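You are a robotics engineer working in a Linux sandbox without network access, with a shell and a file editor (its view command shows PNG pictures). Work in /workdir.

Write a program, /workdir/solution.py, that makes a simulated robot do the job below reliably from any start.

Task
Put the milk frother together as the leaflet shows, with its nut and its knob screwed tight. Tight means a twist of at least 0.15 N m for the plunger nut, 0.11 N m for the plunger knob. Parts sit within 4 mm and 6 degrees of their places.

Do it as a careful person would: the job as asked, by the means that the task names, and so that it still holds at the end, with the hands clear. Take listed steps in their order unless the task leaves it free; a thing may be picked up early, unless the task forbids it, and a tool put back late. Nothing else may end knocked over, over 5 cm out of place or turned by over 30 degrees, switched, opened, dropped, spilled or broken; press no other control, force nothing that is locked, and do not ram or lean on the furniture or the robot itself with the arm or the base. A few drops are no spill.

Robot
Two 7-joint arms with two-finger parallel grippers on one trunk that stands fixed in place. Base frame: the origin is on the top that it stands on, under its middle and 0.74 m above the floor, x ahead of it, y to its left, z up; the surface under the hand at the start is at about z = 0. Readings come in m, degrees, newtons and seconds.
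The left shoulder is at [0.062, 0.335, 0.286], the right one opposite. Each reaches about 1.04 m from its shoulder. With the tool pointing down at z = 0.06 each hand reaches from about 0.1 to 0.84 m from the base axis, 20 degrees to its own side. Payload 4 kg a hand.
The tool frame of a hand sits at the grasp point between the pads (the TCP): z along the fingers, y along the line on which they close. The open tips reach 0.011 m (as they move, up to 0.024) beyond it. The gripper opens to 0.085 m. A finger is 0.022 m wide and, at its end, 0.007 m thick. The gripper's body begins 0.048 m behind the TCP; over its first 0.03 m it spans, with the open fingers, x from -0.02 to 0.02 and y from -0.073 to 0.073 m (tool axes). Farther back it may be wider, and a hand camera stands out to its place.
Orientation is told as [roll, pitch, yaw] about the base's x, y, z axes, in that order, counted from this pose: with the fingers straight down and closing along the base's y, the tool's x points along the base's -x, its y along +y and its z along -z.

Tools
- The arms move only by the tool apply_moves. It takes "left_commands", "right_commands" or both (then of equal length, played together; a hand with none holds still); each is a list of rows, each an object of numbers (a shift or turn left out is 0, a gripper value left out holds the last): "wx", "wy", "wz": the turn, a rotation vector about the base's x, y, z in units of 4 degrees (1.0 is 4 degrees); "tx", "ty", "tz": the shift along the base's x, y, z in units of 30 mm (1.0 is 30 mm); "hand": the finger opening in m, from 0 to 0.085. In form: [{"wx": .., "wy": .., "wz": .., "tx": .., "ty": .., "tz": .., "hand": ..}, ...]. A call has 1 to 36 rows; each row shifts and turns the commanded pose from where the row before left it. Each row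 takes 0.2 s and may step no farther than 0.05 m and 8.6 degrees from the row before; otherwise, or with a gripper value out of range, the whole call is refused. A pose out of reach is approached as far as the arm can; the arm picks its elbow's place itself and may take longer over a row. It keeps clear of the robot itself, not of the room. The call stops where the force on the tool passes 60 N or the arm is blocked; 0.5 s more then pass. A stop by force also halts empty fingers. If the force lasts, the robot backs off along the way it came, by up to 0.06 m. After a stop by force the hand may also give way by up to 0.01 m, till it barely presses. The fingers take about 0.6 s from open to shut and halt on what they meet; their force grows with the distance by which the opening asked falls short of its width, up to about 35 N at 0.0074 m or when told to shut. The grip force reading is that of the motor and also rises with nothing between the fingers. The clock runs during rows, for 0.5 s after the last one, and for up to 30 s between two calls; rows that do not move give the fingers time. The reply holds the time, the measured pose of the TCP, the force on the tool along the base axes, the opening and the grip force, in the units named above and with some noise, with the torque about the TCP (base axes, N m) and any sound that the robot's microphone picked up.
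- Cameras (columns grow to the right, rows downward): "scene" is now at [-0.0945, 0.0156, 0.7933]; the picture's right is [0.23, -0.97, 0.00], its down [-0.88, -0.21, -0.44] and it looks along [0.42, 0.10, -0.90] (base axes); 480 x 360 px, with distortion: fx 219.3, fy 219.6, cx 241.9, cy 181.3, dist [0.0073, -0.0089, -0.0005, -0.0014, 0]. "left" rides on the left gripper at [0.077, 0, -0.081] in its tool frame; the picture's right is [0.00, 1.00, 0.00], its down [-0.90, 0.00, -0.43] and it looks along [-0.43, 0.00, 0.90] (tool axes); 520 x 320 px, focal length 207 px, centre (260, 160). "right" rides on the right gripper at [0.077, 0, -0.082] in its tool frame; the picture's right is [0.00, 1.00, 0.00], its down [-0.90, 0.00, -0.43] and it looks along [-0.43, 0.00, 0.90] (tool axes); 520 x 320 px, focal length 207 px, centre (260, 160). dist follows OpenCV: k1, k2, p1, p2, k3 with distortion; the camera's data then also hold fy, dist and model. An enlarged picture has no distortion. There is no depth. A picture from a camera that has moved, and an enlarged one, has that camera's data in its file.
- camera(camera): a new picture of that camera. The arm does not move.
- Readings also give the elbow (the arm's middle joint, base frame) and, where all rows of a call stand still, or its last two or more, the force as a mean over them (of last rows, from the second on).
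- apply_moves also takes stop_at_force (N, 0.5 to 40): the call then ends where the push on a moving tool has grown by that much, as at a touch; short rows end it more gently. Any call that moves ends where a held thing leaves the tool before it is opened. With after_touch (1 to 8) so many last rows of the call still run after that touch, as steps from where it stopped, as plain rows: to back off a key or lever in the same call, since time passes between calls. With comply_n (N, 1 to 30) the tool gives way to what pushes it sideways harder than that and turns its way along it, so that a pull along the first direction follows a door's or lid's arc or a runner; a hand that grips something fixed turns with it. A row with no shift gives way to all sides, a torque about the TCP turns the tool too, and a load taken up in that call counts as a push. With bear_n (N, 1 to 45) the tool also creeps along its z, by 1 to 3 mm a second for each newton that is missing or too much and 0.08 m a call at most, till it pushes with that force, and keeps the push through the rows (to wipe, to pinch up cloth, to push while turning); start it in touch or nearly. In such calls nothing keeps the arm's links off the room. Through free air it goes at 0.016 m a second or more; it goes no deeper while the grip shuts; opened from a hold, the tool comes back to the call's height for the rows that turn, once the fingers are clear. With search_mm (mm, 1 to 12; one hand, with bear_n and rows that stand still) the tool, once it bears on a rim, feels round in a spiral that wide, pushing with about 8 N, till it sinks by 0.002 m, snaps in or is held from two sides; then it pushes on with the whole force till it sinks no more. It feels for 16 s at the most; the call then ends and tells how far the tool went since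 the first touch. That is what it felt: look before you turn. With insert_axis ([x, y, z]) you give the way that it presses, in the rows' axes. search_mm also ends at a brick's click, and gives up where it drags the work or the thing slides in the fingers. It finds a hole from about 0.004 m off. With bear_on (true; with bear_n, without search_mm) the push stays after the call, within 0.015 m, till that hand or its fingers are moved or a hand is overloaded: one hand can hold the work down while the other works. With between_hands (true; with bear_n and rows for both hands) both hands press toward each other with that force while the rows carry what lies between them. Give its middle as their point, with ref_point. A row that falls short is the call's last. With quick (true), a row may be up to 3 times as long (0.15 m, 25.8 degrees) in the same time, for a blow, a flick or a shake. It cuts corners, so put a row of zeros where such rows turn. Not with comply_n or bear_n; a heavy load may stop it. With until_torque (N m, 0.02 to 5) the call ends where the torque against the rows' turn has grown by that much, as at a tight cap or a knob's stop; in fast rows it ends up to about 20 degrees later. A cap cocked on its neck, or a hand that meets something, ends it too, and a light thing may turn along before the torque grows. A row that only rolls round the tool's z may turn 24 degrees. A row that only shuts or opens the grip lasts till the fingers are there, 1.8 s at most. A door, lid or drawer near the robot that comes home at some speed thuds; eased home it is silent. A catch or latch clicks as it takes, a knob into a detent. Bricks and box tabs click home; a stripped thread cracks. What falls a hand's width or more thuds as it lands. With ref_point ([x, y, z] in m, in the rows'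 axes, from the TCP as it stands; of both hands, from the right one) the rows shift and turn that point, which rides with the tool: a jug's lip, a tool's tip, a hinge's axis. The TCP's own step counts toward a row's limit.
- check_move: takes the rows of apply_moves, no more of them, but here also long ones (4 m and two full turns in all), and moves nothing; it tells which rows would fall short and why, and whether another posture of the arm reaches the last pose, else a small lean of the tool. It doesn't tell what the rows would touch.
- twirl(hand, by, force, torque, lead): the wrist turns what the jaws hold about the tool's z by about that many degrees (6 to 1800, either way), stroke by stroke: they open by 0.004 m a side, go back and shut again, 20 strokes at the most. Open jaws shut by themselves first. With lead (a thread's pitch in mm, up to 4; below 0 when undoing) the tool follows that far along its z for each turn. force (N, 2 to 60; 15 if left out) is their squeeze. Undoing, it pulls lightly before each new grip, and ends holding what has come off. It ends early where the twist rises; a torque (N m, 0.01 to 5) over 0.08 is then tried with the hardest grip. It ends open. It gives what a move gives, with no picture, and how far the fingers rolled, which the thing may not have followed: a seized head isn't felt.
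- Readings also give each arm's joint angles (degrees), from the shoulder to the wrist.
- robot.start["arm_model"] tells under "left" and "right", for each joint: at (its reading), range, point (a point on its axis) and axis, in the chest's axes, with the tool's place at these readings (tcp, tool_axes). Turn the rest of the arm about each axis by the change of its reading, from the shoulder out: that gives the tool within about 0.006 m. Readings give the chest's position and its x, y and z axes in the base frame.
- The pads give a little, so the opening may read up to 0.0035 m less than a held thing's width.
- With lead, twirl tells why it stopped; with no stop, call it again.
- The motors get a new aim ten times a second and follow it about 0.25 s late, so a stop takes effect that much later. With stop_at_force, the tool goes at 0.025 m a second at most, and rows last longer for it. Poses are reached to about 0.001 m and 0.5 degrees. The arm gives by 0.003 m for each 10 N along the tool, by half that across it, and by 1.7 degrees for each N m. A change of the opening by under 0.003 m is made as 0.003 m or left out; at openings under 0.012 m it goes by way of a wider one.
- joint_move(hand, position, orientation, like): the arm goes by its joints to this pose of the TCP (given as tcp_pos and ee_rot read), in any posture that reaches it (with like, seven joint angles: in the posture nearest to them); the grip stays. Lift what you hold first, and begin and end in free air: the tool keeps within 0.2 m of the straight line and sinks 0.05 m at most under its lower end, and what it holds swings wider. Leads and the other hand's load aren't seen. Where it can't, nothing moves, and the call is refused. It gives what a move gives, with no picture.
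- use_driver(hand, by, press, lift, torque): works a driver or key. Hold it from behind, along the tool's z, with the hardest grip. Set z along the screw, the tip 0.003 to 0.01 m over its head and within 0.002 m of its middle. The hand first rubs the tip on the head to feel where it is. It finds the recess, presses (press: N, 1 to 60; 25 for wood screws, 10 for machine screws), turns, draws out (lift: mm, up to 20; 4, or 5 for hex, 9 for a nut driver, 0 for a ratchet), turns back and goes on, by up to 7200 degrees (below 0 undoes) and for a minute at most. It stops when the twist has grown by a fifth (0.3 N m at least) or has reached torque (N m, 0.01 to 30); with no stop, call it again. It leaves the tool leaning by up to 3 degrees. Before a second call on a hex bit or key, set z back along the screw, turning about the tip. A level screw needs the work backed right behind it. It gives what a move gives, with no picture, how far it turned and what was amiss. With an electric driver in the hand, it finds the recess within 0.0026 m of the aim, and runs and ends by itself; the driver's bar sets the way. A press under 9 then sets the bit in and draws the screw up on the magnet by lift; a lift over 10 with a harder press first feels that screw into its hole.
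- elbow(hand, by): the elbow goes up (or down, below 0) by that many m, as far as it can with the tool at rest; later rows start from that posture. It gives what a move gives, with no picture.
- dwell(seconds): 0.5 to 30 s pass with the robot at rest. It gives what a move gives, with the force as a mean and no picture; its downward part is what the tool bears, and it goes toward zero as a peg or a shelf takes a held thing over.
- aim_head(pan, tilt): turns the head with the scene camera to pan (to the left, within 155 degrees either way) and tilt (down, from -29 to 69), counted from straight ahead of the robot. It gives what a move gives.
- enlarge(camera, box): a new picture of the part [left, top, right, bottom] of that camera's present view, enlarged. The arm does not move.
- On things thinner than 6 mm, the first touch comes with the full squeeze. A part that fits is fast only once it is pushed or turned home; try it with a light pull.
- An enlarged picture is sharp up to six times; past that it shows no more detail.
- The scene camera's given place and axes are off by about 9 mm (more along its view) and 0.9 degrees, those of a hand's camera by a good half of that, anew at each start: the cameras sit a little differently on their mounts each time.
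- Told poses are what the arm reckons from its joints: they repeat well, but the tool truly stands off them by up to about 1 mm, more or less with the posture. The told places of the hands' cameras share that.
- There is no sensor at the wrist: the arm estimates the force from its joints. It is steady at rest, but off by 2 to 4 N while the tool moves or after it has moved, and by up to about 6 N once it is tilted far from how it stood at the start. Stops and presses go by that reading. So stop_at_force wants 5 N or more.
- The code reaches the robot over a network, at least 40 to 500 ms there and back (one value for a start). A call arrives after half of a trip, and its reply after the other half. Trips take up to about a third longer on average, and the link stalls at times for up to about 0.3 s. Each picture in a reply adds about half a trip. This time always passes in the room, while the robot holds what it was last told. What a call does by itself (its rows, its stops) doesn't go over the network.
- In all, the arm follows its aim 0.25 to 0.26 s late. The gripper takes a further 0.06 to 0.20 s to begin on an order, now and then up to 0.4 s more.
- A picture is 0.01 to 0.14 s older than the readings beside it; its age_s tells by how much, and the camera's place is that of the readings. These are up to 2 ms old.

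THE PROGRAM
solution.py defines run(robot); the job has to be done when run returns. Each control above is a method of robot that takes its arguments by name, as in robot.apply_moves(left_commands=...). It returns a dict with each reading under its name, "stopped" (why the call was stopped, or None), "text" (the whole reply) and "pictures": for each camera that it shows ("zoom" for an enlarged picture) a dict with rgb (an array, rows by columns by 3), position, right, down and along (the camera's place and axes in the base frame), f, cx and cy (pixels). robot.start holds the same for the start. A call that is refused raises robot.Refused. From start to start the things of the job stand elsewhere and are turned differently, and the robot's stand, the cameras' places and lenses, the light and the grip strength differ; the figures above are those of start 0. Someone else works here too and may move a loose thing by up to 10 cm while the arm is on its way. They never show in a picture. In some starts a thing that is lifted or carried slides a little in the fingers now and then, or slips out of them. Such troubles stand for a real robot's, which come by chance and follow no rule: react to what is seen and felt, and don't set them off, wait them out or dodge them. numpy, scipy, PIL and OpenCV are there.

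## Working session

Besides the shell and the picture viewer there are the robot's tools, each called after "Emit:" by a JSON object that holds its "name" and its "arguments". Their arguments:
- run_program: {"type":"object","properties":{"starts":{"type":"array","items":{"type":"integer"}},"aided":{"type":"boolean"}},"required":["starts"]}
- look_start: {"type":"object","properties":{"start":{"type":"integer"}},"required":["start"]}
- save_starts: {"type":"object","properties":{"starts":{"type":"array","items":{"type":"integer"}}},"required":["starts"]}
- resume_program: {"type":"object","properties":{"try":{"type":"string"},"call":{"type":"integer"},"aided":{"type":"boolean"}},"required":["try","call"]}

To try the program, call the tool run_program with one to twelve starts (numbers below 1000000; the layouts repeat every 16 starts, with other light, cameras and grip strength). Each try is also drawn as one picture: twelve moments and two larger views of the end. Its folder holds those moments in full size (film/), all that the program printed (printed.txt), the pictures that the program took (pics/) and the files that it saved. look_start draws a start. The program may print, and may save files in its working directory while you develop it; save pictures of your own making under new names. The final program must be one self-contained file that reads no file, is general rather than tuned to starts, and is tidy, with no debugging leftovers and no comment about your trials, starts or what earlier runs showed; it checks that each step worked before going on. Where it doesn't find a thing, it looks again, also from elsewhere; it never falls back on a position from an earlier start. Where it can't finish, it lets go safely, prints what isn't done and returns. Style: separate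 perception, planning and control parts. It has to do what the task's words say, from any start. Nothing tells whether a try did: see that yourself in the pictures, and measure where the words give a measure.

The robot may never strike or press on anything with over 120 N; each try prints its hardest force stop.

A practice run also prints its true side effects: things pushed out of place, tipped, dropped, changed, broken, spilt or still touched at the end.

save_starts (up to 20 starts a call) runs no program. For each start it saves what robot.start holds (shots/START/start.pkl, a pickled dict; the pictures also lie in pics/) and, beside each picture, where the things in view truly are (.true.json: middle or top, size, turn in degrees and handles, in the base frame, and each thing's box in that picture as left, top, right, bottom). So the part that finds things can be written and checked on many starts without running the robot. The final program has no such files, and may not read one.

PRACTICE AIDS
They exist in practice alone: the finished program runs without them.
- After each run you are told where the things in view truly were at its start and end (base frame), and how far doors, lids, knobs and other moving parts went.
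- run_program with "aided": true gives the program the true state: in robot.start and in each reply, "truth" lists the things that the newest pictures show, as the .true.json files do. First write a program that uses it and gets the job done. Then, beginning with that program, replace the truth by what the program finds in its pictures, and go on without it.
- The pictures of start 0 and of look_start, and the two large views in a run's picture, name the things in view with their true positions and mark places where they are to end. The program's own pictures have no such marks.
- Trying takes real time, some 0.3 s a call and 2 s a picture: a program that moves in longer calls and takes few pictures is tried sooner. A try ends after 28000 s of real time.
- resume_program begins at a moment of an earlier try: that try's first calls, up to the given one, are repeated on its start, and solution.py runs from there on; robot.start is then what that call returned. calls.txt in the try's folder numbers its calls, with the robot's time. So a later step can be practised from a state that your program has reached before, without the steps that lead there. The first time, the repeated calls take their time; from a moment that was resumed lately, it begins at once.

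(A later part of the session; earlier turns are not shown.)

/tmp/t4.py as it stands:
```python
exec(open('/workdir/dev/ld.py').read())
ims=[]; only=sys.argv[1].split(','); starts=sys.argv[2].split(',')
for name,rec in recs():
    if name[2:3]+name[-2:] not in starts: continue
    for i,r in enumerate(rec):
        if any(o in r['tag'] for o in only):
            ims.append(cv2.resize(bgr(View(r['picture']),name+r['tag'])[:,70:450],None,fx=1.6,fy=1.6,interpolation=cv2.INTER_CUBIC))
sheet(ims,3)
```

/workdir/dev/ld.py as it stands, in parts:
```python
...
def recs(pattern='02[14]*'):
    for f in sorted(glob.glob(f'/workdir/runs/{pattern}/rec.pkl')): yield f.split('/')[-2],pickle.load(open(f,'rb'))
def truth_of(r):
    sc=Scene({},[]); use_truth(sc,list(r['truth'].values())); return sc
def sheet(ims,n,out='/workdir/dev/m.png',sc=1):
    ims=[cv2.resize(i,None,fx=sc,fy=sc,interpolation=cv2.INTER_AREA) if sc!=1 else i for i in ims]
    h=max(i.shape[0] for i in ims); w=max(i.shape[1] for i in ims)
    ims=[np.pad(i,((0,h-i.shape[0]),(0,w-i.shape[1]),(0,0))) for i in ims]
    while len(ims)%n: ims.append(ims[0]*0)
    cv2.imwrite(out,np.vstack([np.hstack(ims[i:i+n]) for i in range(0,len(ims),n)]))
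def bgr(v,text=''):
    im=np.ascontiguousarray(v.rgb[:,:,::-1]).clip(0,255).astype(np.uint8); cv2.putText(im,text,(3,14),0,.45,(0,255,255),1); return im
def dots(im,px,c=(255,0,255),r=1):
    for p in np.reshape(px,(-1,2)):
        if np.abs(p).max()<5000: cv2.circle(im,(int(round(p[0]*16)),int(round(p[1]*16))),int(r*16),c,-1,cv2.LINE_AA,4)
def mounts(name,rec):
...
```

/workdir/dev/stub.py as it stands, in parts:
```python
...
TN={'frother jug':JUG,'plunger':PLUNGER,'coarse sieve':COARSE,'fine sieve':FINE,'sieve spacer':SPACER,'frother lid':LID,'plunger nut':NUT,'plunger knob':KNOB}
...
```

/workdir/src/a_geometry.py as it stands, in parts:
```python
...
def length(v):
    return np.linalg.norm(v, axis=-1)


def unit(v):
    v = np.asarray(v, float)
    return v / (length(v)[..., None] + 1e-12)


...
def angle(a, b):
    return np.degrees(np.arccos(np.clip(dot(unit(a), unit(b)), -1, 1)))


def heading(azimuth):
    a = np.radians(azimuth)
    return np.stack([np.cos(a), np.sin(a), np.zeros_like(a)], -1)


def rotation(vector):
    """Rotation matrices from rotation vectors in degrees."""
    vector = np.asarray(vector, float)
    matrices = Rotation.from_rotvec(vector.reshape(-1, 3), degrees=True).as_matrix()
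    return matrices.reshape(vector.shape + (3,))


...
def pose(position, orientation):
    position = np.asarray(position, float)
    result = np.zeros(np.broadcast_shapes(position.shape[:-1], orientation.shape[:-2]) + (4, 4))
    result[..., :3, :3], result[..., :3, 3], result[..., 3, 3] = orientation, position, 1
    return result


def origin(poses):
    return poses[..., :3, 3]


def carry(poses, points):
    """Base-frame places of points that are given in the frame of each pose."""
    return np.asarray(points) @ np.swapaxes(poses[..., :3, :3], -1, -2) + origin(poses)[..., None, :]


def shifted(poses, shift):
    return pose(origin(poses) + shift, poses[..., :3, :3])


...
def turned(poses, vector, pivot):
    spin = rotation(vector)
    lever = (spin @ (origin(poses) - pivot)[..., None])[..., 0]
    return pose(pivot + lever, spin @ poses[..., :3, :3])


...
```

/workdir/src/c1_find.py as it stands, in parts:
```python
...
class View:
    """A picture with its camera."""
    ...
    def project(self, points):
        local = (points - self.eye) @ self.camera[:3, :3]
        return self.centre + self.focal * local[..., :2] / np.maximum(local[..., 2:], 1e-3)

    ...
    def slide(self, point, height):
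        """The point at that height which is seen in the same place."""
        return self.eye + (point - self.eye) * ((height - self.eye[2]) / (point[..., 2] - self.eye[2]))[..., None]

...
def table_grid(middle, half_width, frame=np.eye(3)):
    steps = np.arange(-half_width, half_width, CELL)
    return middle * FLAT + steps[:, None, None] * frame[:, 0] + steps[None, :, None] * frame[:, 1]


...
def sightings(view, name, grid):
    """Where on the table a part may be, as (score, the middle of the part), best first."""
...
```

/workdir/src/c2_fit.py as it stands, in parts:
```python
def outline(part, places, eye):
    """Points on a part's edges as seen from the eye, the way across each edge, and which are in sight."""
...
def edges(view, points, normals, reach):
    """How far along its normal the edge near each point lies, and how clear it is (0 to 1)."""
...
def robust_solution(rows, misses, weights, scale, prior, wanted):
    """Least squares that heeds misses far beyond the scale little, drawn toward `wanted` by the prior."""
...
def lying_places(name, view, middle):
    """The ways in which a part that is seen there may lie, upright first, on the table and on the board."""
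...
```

View /workdir/dev/m.png

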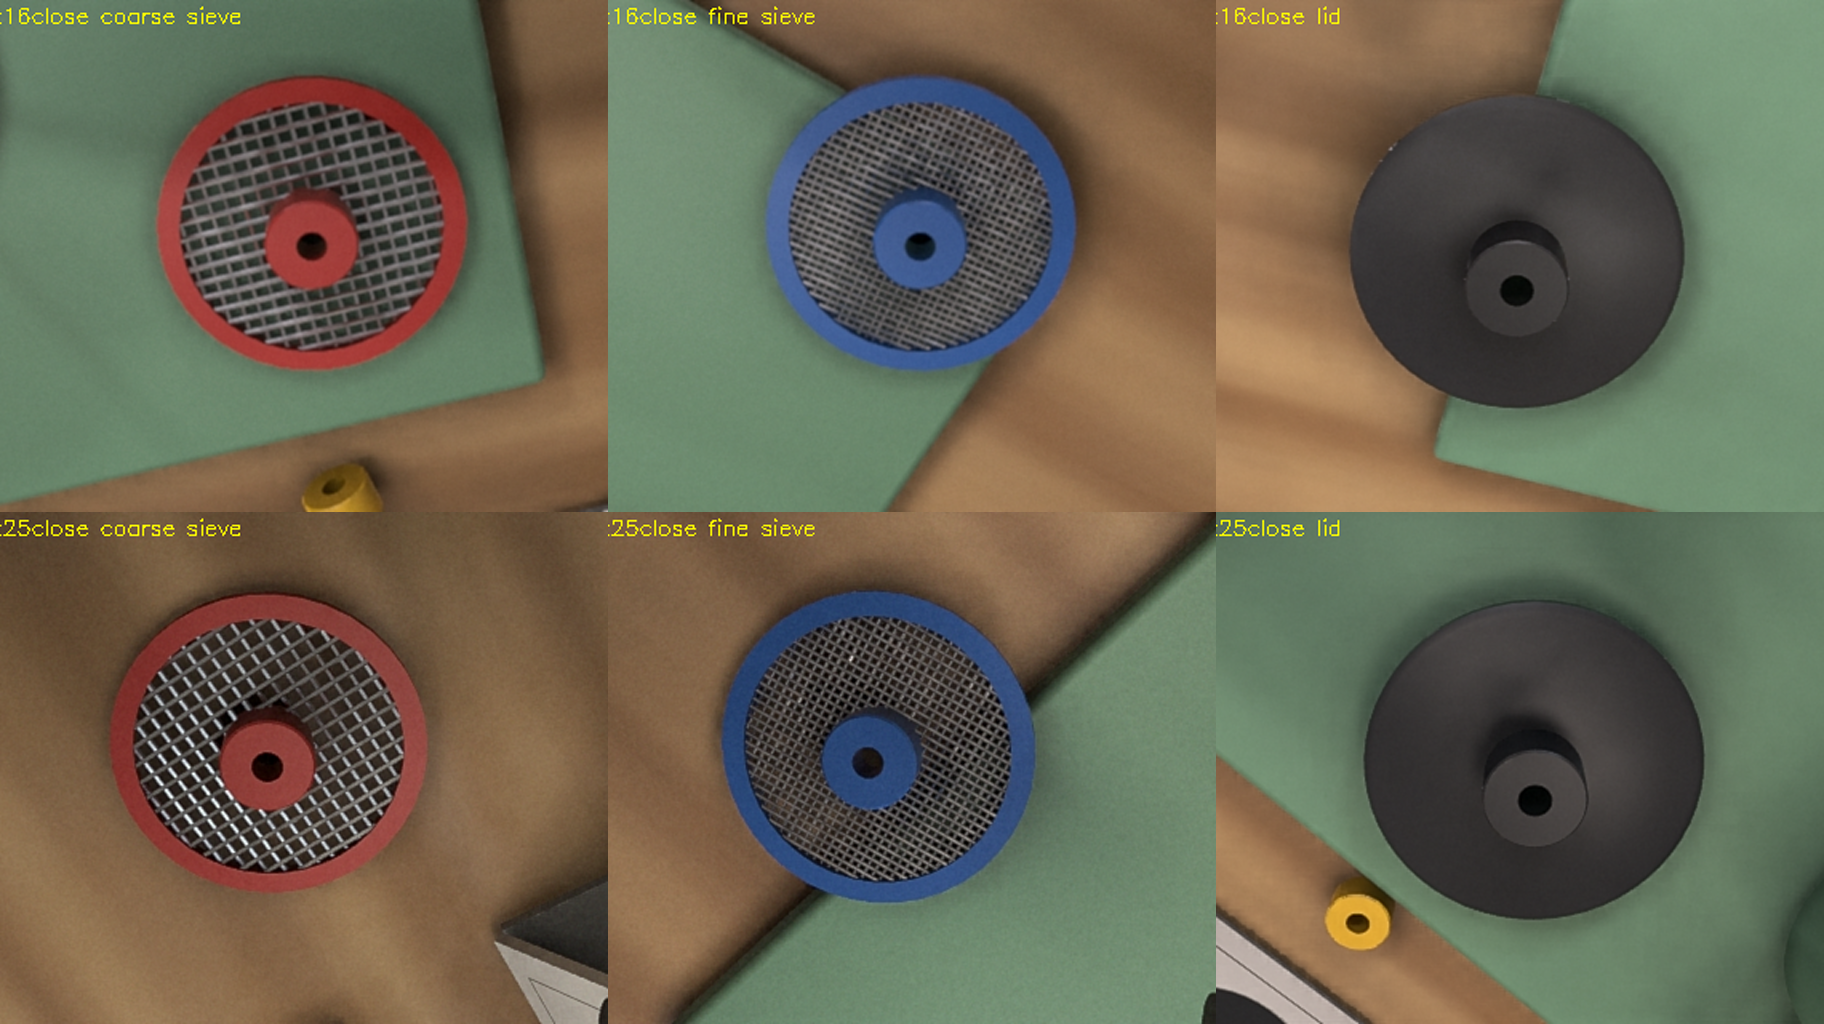

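```bash
cd /workdir; cat > /tmp/t5.py <<'E'
exec(open('/workdir/dev/ld.py').read())
def circle(v,c,r,reach=.0012,arc=None):
    a=np.arange(0,360,4.); 
    if arc is not None:
        b=np.degrees(np.arctan2(*(v.eye-c)[1::-1])); a=b+arc+np.arange(-75,76,3.)
    for reach in (reach,reach,.0005,.0003):
        out=heading(a); P=c+r*out; N=unit(np.cross(np.cross(UP,out),P-v.eye)); N*=np.sign(dot(N,out))[:,None]
        m,w,px=edges(v,P,N,reach); rows=np.c_[N[:,:2],dot(N,out)]
        ch=robust_solution(rows,m,w,.00015,np.eye(3)*1e3,np.zeros(3)); c=c+[ch[0],ch[1],0]; r+=ch[2]
    return c,r
C={COARSE:[(.0033,.011,None),(.010,.011,180),(.029,.003,None),(.034,.003,180),(.034,.003,0)],
   SPACER:[(.0033,.011,None),(.009,.011,180),(.009,.011,0),(.009,0,0)],NUT:[(.0033,.014,None),(.0125,.014,180),(.0125,.014,0),(.0128,0,0)],
   LID:[(.0037,.027,None),(.011,.027,None),(.041,.011,180),(.041,.008,0)],PLUNGER:[(.033,.003,180),(.033,.003,0),(.029,.003,None)]}
C[FINE]=C[COARSE]
for name,rec in recs():
    M=mounts(name,rec)
    for i,r in enumerate(rec):
        if (r['tag'].startswith('close') or r['tag']=='wheel') and r['cam'] in M:
            n=r['tag'][6:] if r['tag']!='wheel' else PLUNGER; part=PARTS[n]
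            if n not in C or [t_['tilt'] for t_ in r['truth'].values() if TN.get(t_['name'])==n][0]>2: continue
            v=View(r['picture'],M[r['cam']]); sc=truth_of(r); tp=origin(sc.things[n]); g=.01*(tp[2]>.005)
            c=sightings(v,n,table_grid(tp,.06))[0][1]
            pl,score=fit([v],part,pose(v.slide(c,g+part.middle)-part.middle*UP,np.eye(3))[None],(.003,.003,.003),1); o=origin(pl[0])
            res=[]
            for k,(rad,h,arc) in enumerate(C[n]):
                cc,rr=circle(v,o+h*UP,rad,arc=arc)
                if k==0: ax=v.slide(cc,g+h)
                kk=length((ax-v.eye)[:2])/length((cc-v.eye)[:2]); res.append((rr*kk*1e3,((cc-v.eye)[2]*kk+v.eye[2]-g)*1e3))
            print('%-13s'%n,name[-2:],' | '.join('%5.2f %5.2f'%x for x in res),((ax-tp)[:2]*1e3).round(1))
E
python /tmp/t5.py | sort
```

```text
coarse sieve  16  3.13 11.00 |  9.71 11.09 | 28.74  3.28 | 33.84  2.87 | 33.73  2.35 [ 0.6 -0.8]
coarse sieve  17  3.21 11.00 | 10.20  9.87 | 28.80  3.30 | 33.82  3.21 | 33.78  0.82 [ 0.6 -1.1]
coarse sieve  25  3.22 11.00 | 10.70  8.84 | 28.84  3.44 | 33.68  3.50 | 33.72  3.40 [ 1.1 -0.8]
coarse sieve  26  3.16 11.00 |  9.88 10.60 | 28.85  3.33 | 33.78  3.40 | 33.83  3.41 [-0.1  0. ]
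coarse sieve  29  3.18 11.00 |  9.93 10.45 | 28.76  3.42 | 33.80  3.13 | 33.71  3.41 [1.6 1.3]
coarse sieve  29  3.19 11.00 | 10.09 10.26 | 28.86  3.33 | 33.79  3.35 | 33.82  3.45 [1.7 0.6]
fine sieve    16  3.14 11.00 |  9.42 11.28 | 28.76  3.29 | 33.72  3.16 | 33.72  1.49 [ 0.8 -0.2]
fine sieve    17  3.21 11.00 |  9.79 10.63 | 28.83  3.43 | 33.81  3.07 | 33.81  3.60 [ 0.2 -0.4]
fine sieve    26  3.15 11.00 | 10.07 10.20 | 28.83  3.52 | 33.76  3.51 | 33.76  3.63 [-0.7 -0.6]
fine sieve    29  3.14 11.00 |  9.41 11.27 | 28.67  3.34 | 33.68  3.24 | 33.57  3.58 [2.2 1.1]
lid           16  3.81 27.00 | 11.83 26.24 | 40.91 10.61 | 40.91 10.35 [-0.9 -0.1]
lid           25  3.80 27.00 | 11.58 26.56 | 40.88 10.91 | 40.93  7.72 [-1.1  0.5]
lid           29  3.74 27.00 | 11.62 26.43 | 41.00 10.80 | 41.04  9.23 [ 0.6 -0. ]
nut           17  3.29 14.00 | 12.96 12.85 | 13.12 13.52 | 12.98  0.90 [0.4 0.4]
nut           26  3.27 14.00 | 12.97 13.01 | 12.82 15.79 | 12.88  0.37 [-0.1 -0.8]
nut           29  3.26 14.00 | 12.92 13.19 | 12.03 13.98 | 12.93  0.51 [0.5 0. ]
plunger       16 32.62  3.00 | 32.66  2.72 | 28.78  2.86 [ 0.4 -1.1]
plunger       17 32.63  3.00 | 32.58 -0.36 | 28.84  3.08 [ 0.3 -1.4]
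plunger       21 32.70  3.00 | 32.95  2.80 | 28.88  2.90 [ 0.1 -1.6]
plunger       22 32.63  3.00 | 32.67  2.58 | 28.84  3.09 [0.5 0.6]
plunger       23 32.61  3.00 | 32.61  3.05 | 28.89  3.11 [ 0.3 -0.3]
plunger       24 32.66  3.00 | 32.73  0.88 | 28.87  3.26 [-0.2  0.1]
plunger       25 32.59  3.00 | 32.64  3.39 | 28.88  3.35 [1.  0.3]
plunger       26 32.67  3.00 | 32.66  2.13 | 28.85  3.00 [ 1.1 -0.8]
plunger       27 32.59  3.00 | 32.65  3.47 | 28.86  3.17 [ 0.4 -0.3]
plunger       28 32.67  3.00 | 32.79  4.21 | 28.82  3.33 [-0.1  0.2]
plunger       29 32.69  3.00 | 32.69  2.97 | 28.86  3.12 [1.1 0.2]
plunger       29 32.73  3.00 | 32.73  2.81 | 28.89  3.12 [ 0.8 -0. ]
spacer        17  3.29 11.00 |  8.85 10.53 |  9.11 10.75 |  9.05  0.60 [ 0.4 -0.4]
spacer        25  3.31 11.00 |  8.74 10.51 |  9.05 10.46 |  9.29  1.07 [-0.4  0.5]
spacer        26  3.33 11.00 |  9.87  6.57 |  9.47  6.62 |  9.10 -2.70 [ 2.4 -5.6]
spacer        29  3.25 11.00 |  8.69 10.82 |  8.97 10.50 |  8.03 -1.32 [2.3 1.7]
```

```bash
cd /workdir; python /tmp/t4.py "knob,close nut,held nut,held spacer,held fine" 116,426,429,125 && python - <<'E'
import cv2
im=cv2.imread('/workdir/dev/m.png'); print(im.shape)
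T=[im[r:r+512,c:c+608] for r in range(0,im.shape[0],512) for c in range(0,im.shape[1],608)]
import numpy as np
T=[cv2.resize(t,None,fx=.62,fy=.62,interpolation=cv2.INTER_AREA) for t in T if t.max()>0]
while len(T)%5: T.append(T[0]*0)
cv2.imwrite('/workdir/dev/m.png',np.vstack([np.hstack(T[i:i+5]) for i in range(0,len(T),5)]))
E
```

```text
(3584, 1824, 3)
```

View /workdir/dev/m.png

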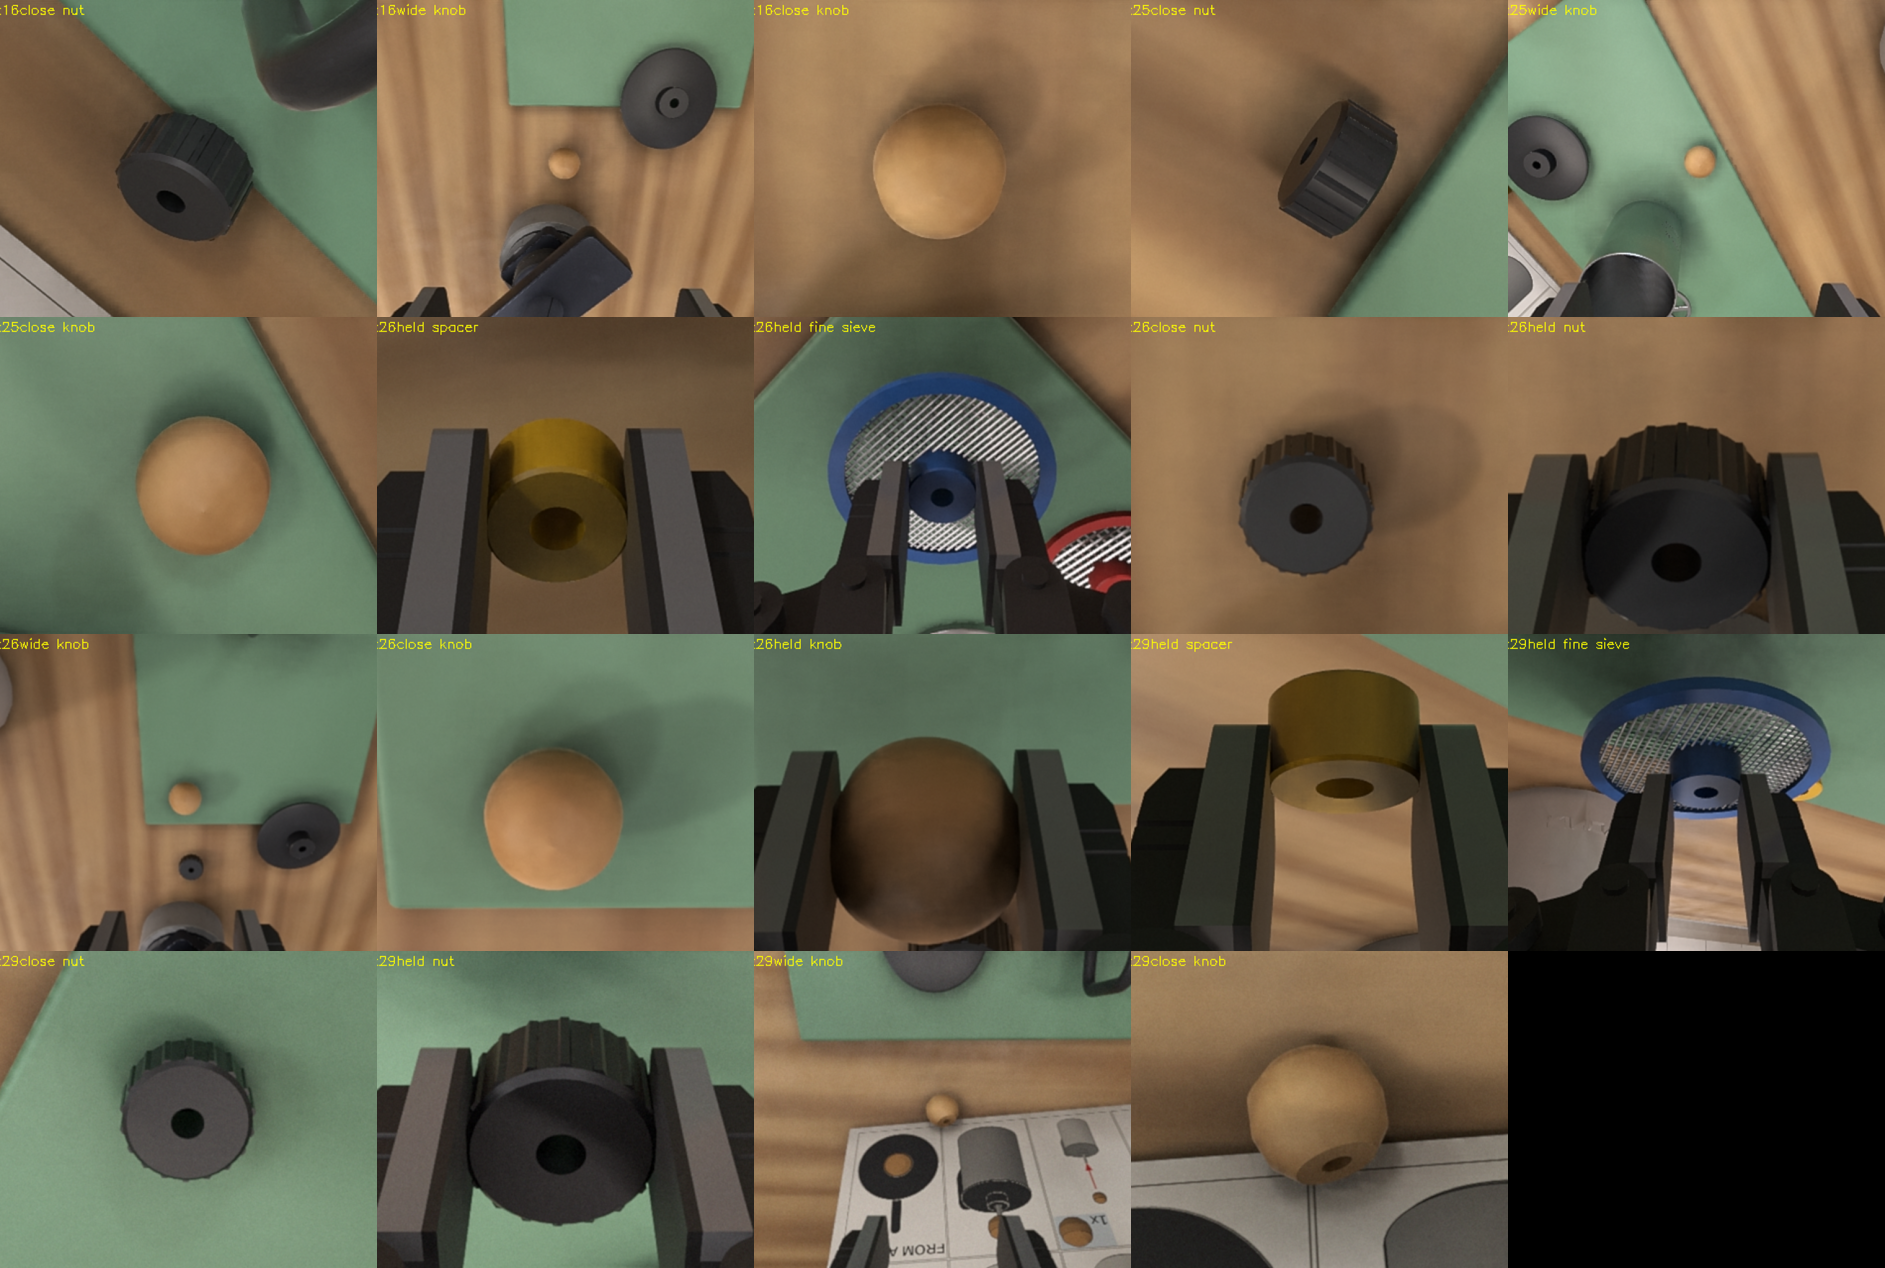

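```bash
cd /workdir; cat > /tmp/t6.py <<'E'
exec(open('/workdir/dev/ld.py').read())
from dataclasses import replace
D=[]
for name,rec in recs():
    M=mounts(name,rec)
    for i,r in enumerate(rec):
        if r['tag'] in('close knob','held knob') and r['cam'] in M:
            v=View(r['picture'],M[r['cam']]); tp=origin(truth_of(r).things[KNOB]); D.append((name,r,v,tp))
ims=[]
for name,r,v,tp in D:
    im=bgr(v,name+r['tag']); c=v.project(tp+.013*UP).astype(int); h=150 if 'held' in r['tag'] else 105
    im=np.pad(im,((200,200),(200,200),(0,0)))[c[1]+200-h:c[1]+200+h,c[0]+200-h:c[0]+200+h]
    im=(255*(im/im.max())**.8).astype(np.uint8)
    ims.append(cv2.resize(im,(600,600),interpolation=cv2.INTER_CUBIC)); print(name,r['tag'],tp,angle(v.eye-tp,UP))
sheet(ims,3)
E
python /tmp/t6.py
```

```text
021_start16 close knob [0.078 0.059 0.   ] 21.96687608863715
021_start17 close knob [ 0.186 -0.258  0.   ] 20.842667816176707
021_start25 close knob [0.216 0.162 0.01 ] 22.23530522719383
024_start26 close knob [0.129 0.124 0.01 ] 23.028611414606388
024_start26 held knob [0.129 0.124 0.04 ] 37.75684696986516
024_start29 close knob [0.433 0.071 0.001] 21.213152422110383
```

View /workdir/dev/m.png

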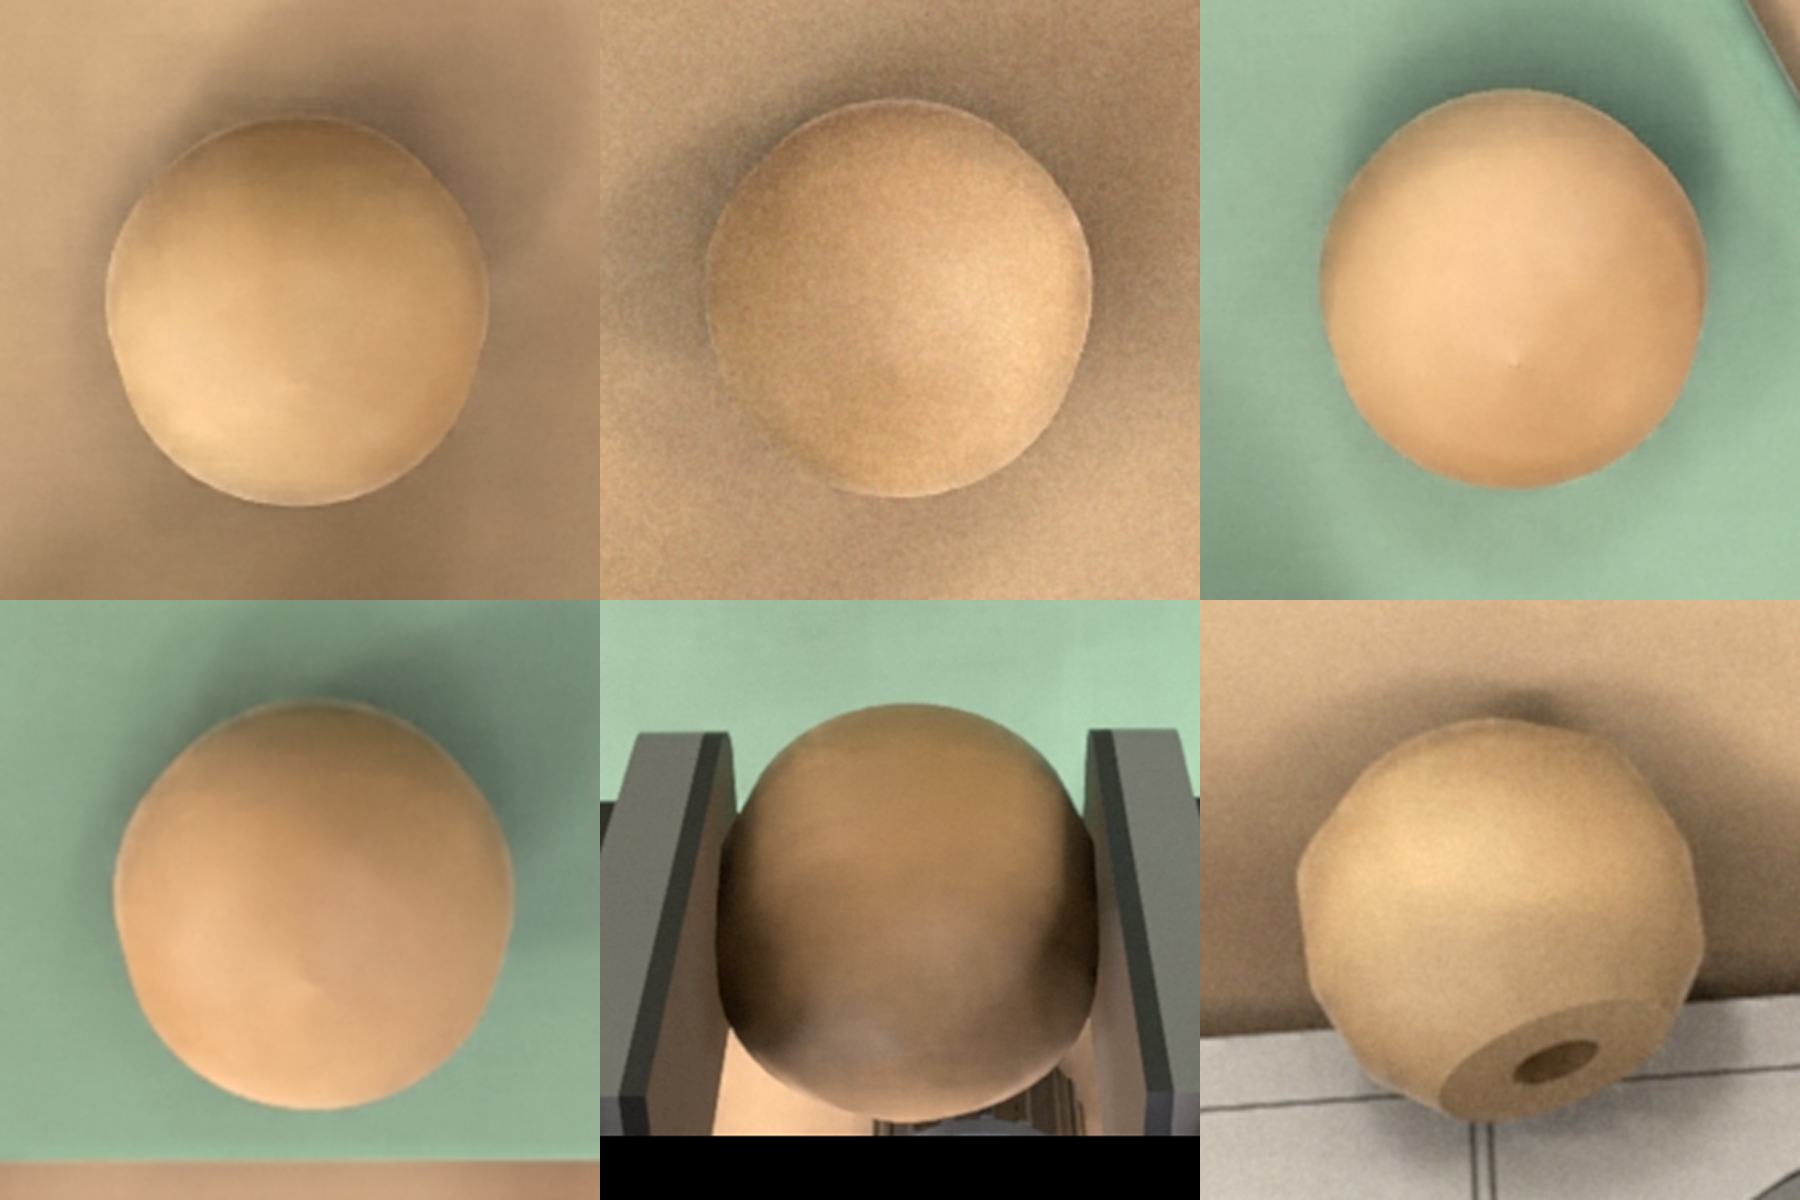

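```bash
cd /workdir; cat >> /tmp/t6.py <<'E'
def finger_mask(tool,eye,opening):
    inv=np.linalg.inv(tool); e=carry(inv,[eye])[0]
    def hidden(P):
        L=(P-origin(tool))@tool[:3,:3]; s=np.clip((0.012-L[...,0])/(e[0]-L[...,0]),0,1); Q=L+s[...,None]*(e-L)
        return (L[...,0]<.013)&(np.abs(L[...,1])>opening/2-.0008)&(Q[...,2]<.026)
    return hidden
def mk(x): return replace(PARTS[KNOB],profile=((x[0],0),(x[1],x[2]),(x[3],x[4]),(x[5],x[6]),(0.0001,x[7])),marks=((.0033,0,-1),),middle=.013)
x=np.array([9,13.5,5,15,13,12,22,26])*1e-3
part=mk(x); PARTS[KNOB]=part; PL=[]; H=[]
for name,r,v,tp in D:
    hid=finger_mask(r['tool'],v.eye,.0295) if 'held' in r['tag'] else None; H.append(hid)
    if name.endswith('29'):
        G=lying_places(KNOB,v,tp+.013*UP); G=np.concatenate([G,pose((tp+.013*UP)-.013*(R:=rotation(136*heading(np.arange(0,360,10))))[...,2],R)]); pl,s=fit([v],part,G,(.003,.003,.001),12); k=s.argmax(); print(s[k],angle(pl[k,:3,2],UP)); PL.append(pl[k])
    else: pl,s=fit([v],part,pose(tp.round(2)*UP+tp*FLAT,np.eye(3))[None],(.003,.003,.0003),.1,hidden=hid); PL.append(pl[0]); print(s)
for it in range(8):
    rows=[];ms=[];ws=[]
    for j,((name,r,v,tp),hid) in enumerate(zip(D,H)):
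        G=PL[j][None]; P,N,s=outline(mk(x),G,v.eye); 
        if hid: s&=~hid(P)
        m,w,px=edges(v,P,N,.001 if it<4 else .0005)
        J=np.zeros((P.shape[1],8+6*len(D)))
        for k in range(8):
            dx=np.zeros(8); dx[k]=1e-7; P2=outline(mk(x+dx),G,v.eye)[0]
            if P2.shape==P.shape: J[:,k]=dot(P2-P,N)[0]/1e-7
        J[:,8+6*j:14+6*j]=np.c_[N[0],np.cross(P[0]-carry(G[0],[.013*UP]),N[0])]
        rows.append(J); ms.append(m[0]); ws.append((w*s)[0])
    pr=np.r_[np.full(8,.002),np.concatenate([[.003,.003,.0001,.1,.1,.1] if d[0].endswith('29') else [.003,.003,.00003,1e-4,1e-4,1e-4] for d in D])]
    ch=robust_solution(np.concatenate(rows),np.concatenate(ms),np.concatenate(ws),.0002,np.diag(pr**-2.),np.zeros(len(pr)))
    x=x+ch[:8]; PL=[shifted(turned(p,np.degrees(c[3:]),carry(p,[.013*UP])[0]),c[:3]) for p,c in zip(PL,ch[8:].reshape(-1,6))]
    print((x*1e3).round(2),angle(PL[-1][:3,2],UP))
ims=[]
for (name,r,v,tp),p,hid in zip(D,PL,H):
    im=cv2.resize(bgr(v),None,fx=2.5,fy=2.5,interpolation=cv2.INTER_CUBIC); P,N,s=outline(mk(x),p[None],v.eye)
    if hid: s&=~hid(P)
    dots(im,(v.project(P[s])+.5)*2.5-.5,r=1.5); c=(v.project(tp+.013*UP)*2.5).astype(int); ims.append(np.pad(im,((400,400),(400,400),(0,0)))[c[1]+100:c[1]+700,c[0]+100:c[0]+700])
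    print(fit([v],mk(x),p[None],(.003,.003,.0003),.1,hidden=hid)[1],(origin(p)-tp)*1e3)
sheet(ims,3,sc=.8)
E
python /tmp/t6.py
```

```text
021_start16 close knob [0.078 0.059 0.   ] 21.96687608863715
021_start17 close knob [ 0.186 -0.258  0.   ] 20.842667816176707
021_start25 close knob [0.216 0.162 0.01 ] 22.23530522719383
024_start26 close knob [0.129 0.124 0.01 ] 23.028611414606388
024_start26 held knob [0.129 0.124 0.04 ] 37.75684696986516
024_start29 close knob [0.433 0.071 0.001] 21.213152422110383
[0.2796]
[0.3439]
[0.3076]
[0.2652]
[0.4705]
0.5297670430432541 136.26021257420828
[ 9.02 13.7   4.98 15.18 12.81 12.34 21.61 26.  ] 136.07985193258244
[ 9.01 13.73  4.98 15.22 12.8  12.63 21.17 26.  ] 136.02639068394365
[ 9.02 13.71  4.97 15.19 12.69 12.91 20.71 26.  ] 136.04748501194948
[ 9.02 13.58  4.94 15.12 12.55 13.29 20.3  26.  ] 136.11218685462998
[ 9.02 13.48  4.83 15.06 12.33 13.49 20.03 26.  ] 136.06574487390026
[ 9.02 13.45  4.79 15.03 12.13 13.54 19.93 26.  ] 136.03977627114563
[ 9.02 13.44  4.76 15.02 12.07 13.56 19.9  26.  ] 136.0346210628516
[ 9.02 13.43  4.77 15.02 12.08 13.57 19.89 26.  ] 136.0380814726202
[0.4511] [-0.7297 -0.2712  0.0117]
[0.4887] [ 0.3915  0.0112 -0.0087]
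[0.5616] [-1.2954  0.5578 -0.0061]
[0.5013] [ 0.3934 -0.7358  0.0103]
[0.5905] [-0.6587 -1.2604  0.0027]
[0.5994] [ 8.7002  3.9394 22.4877]
```

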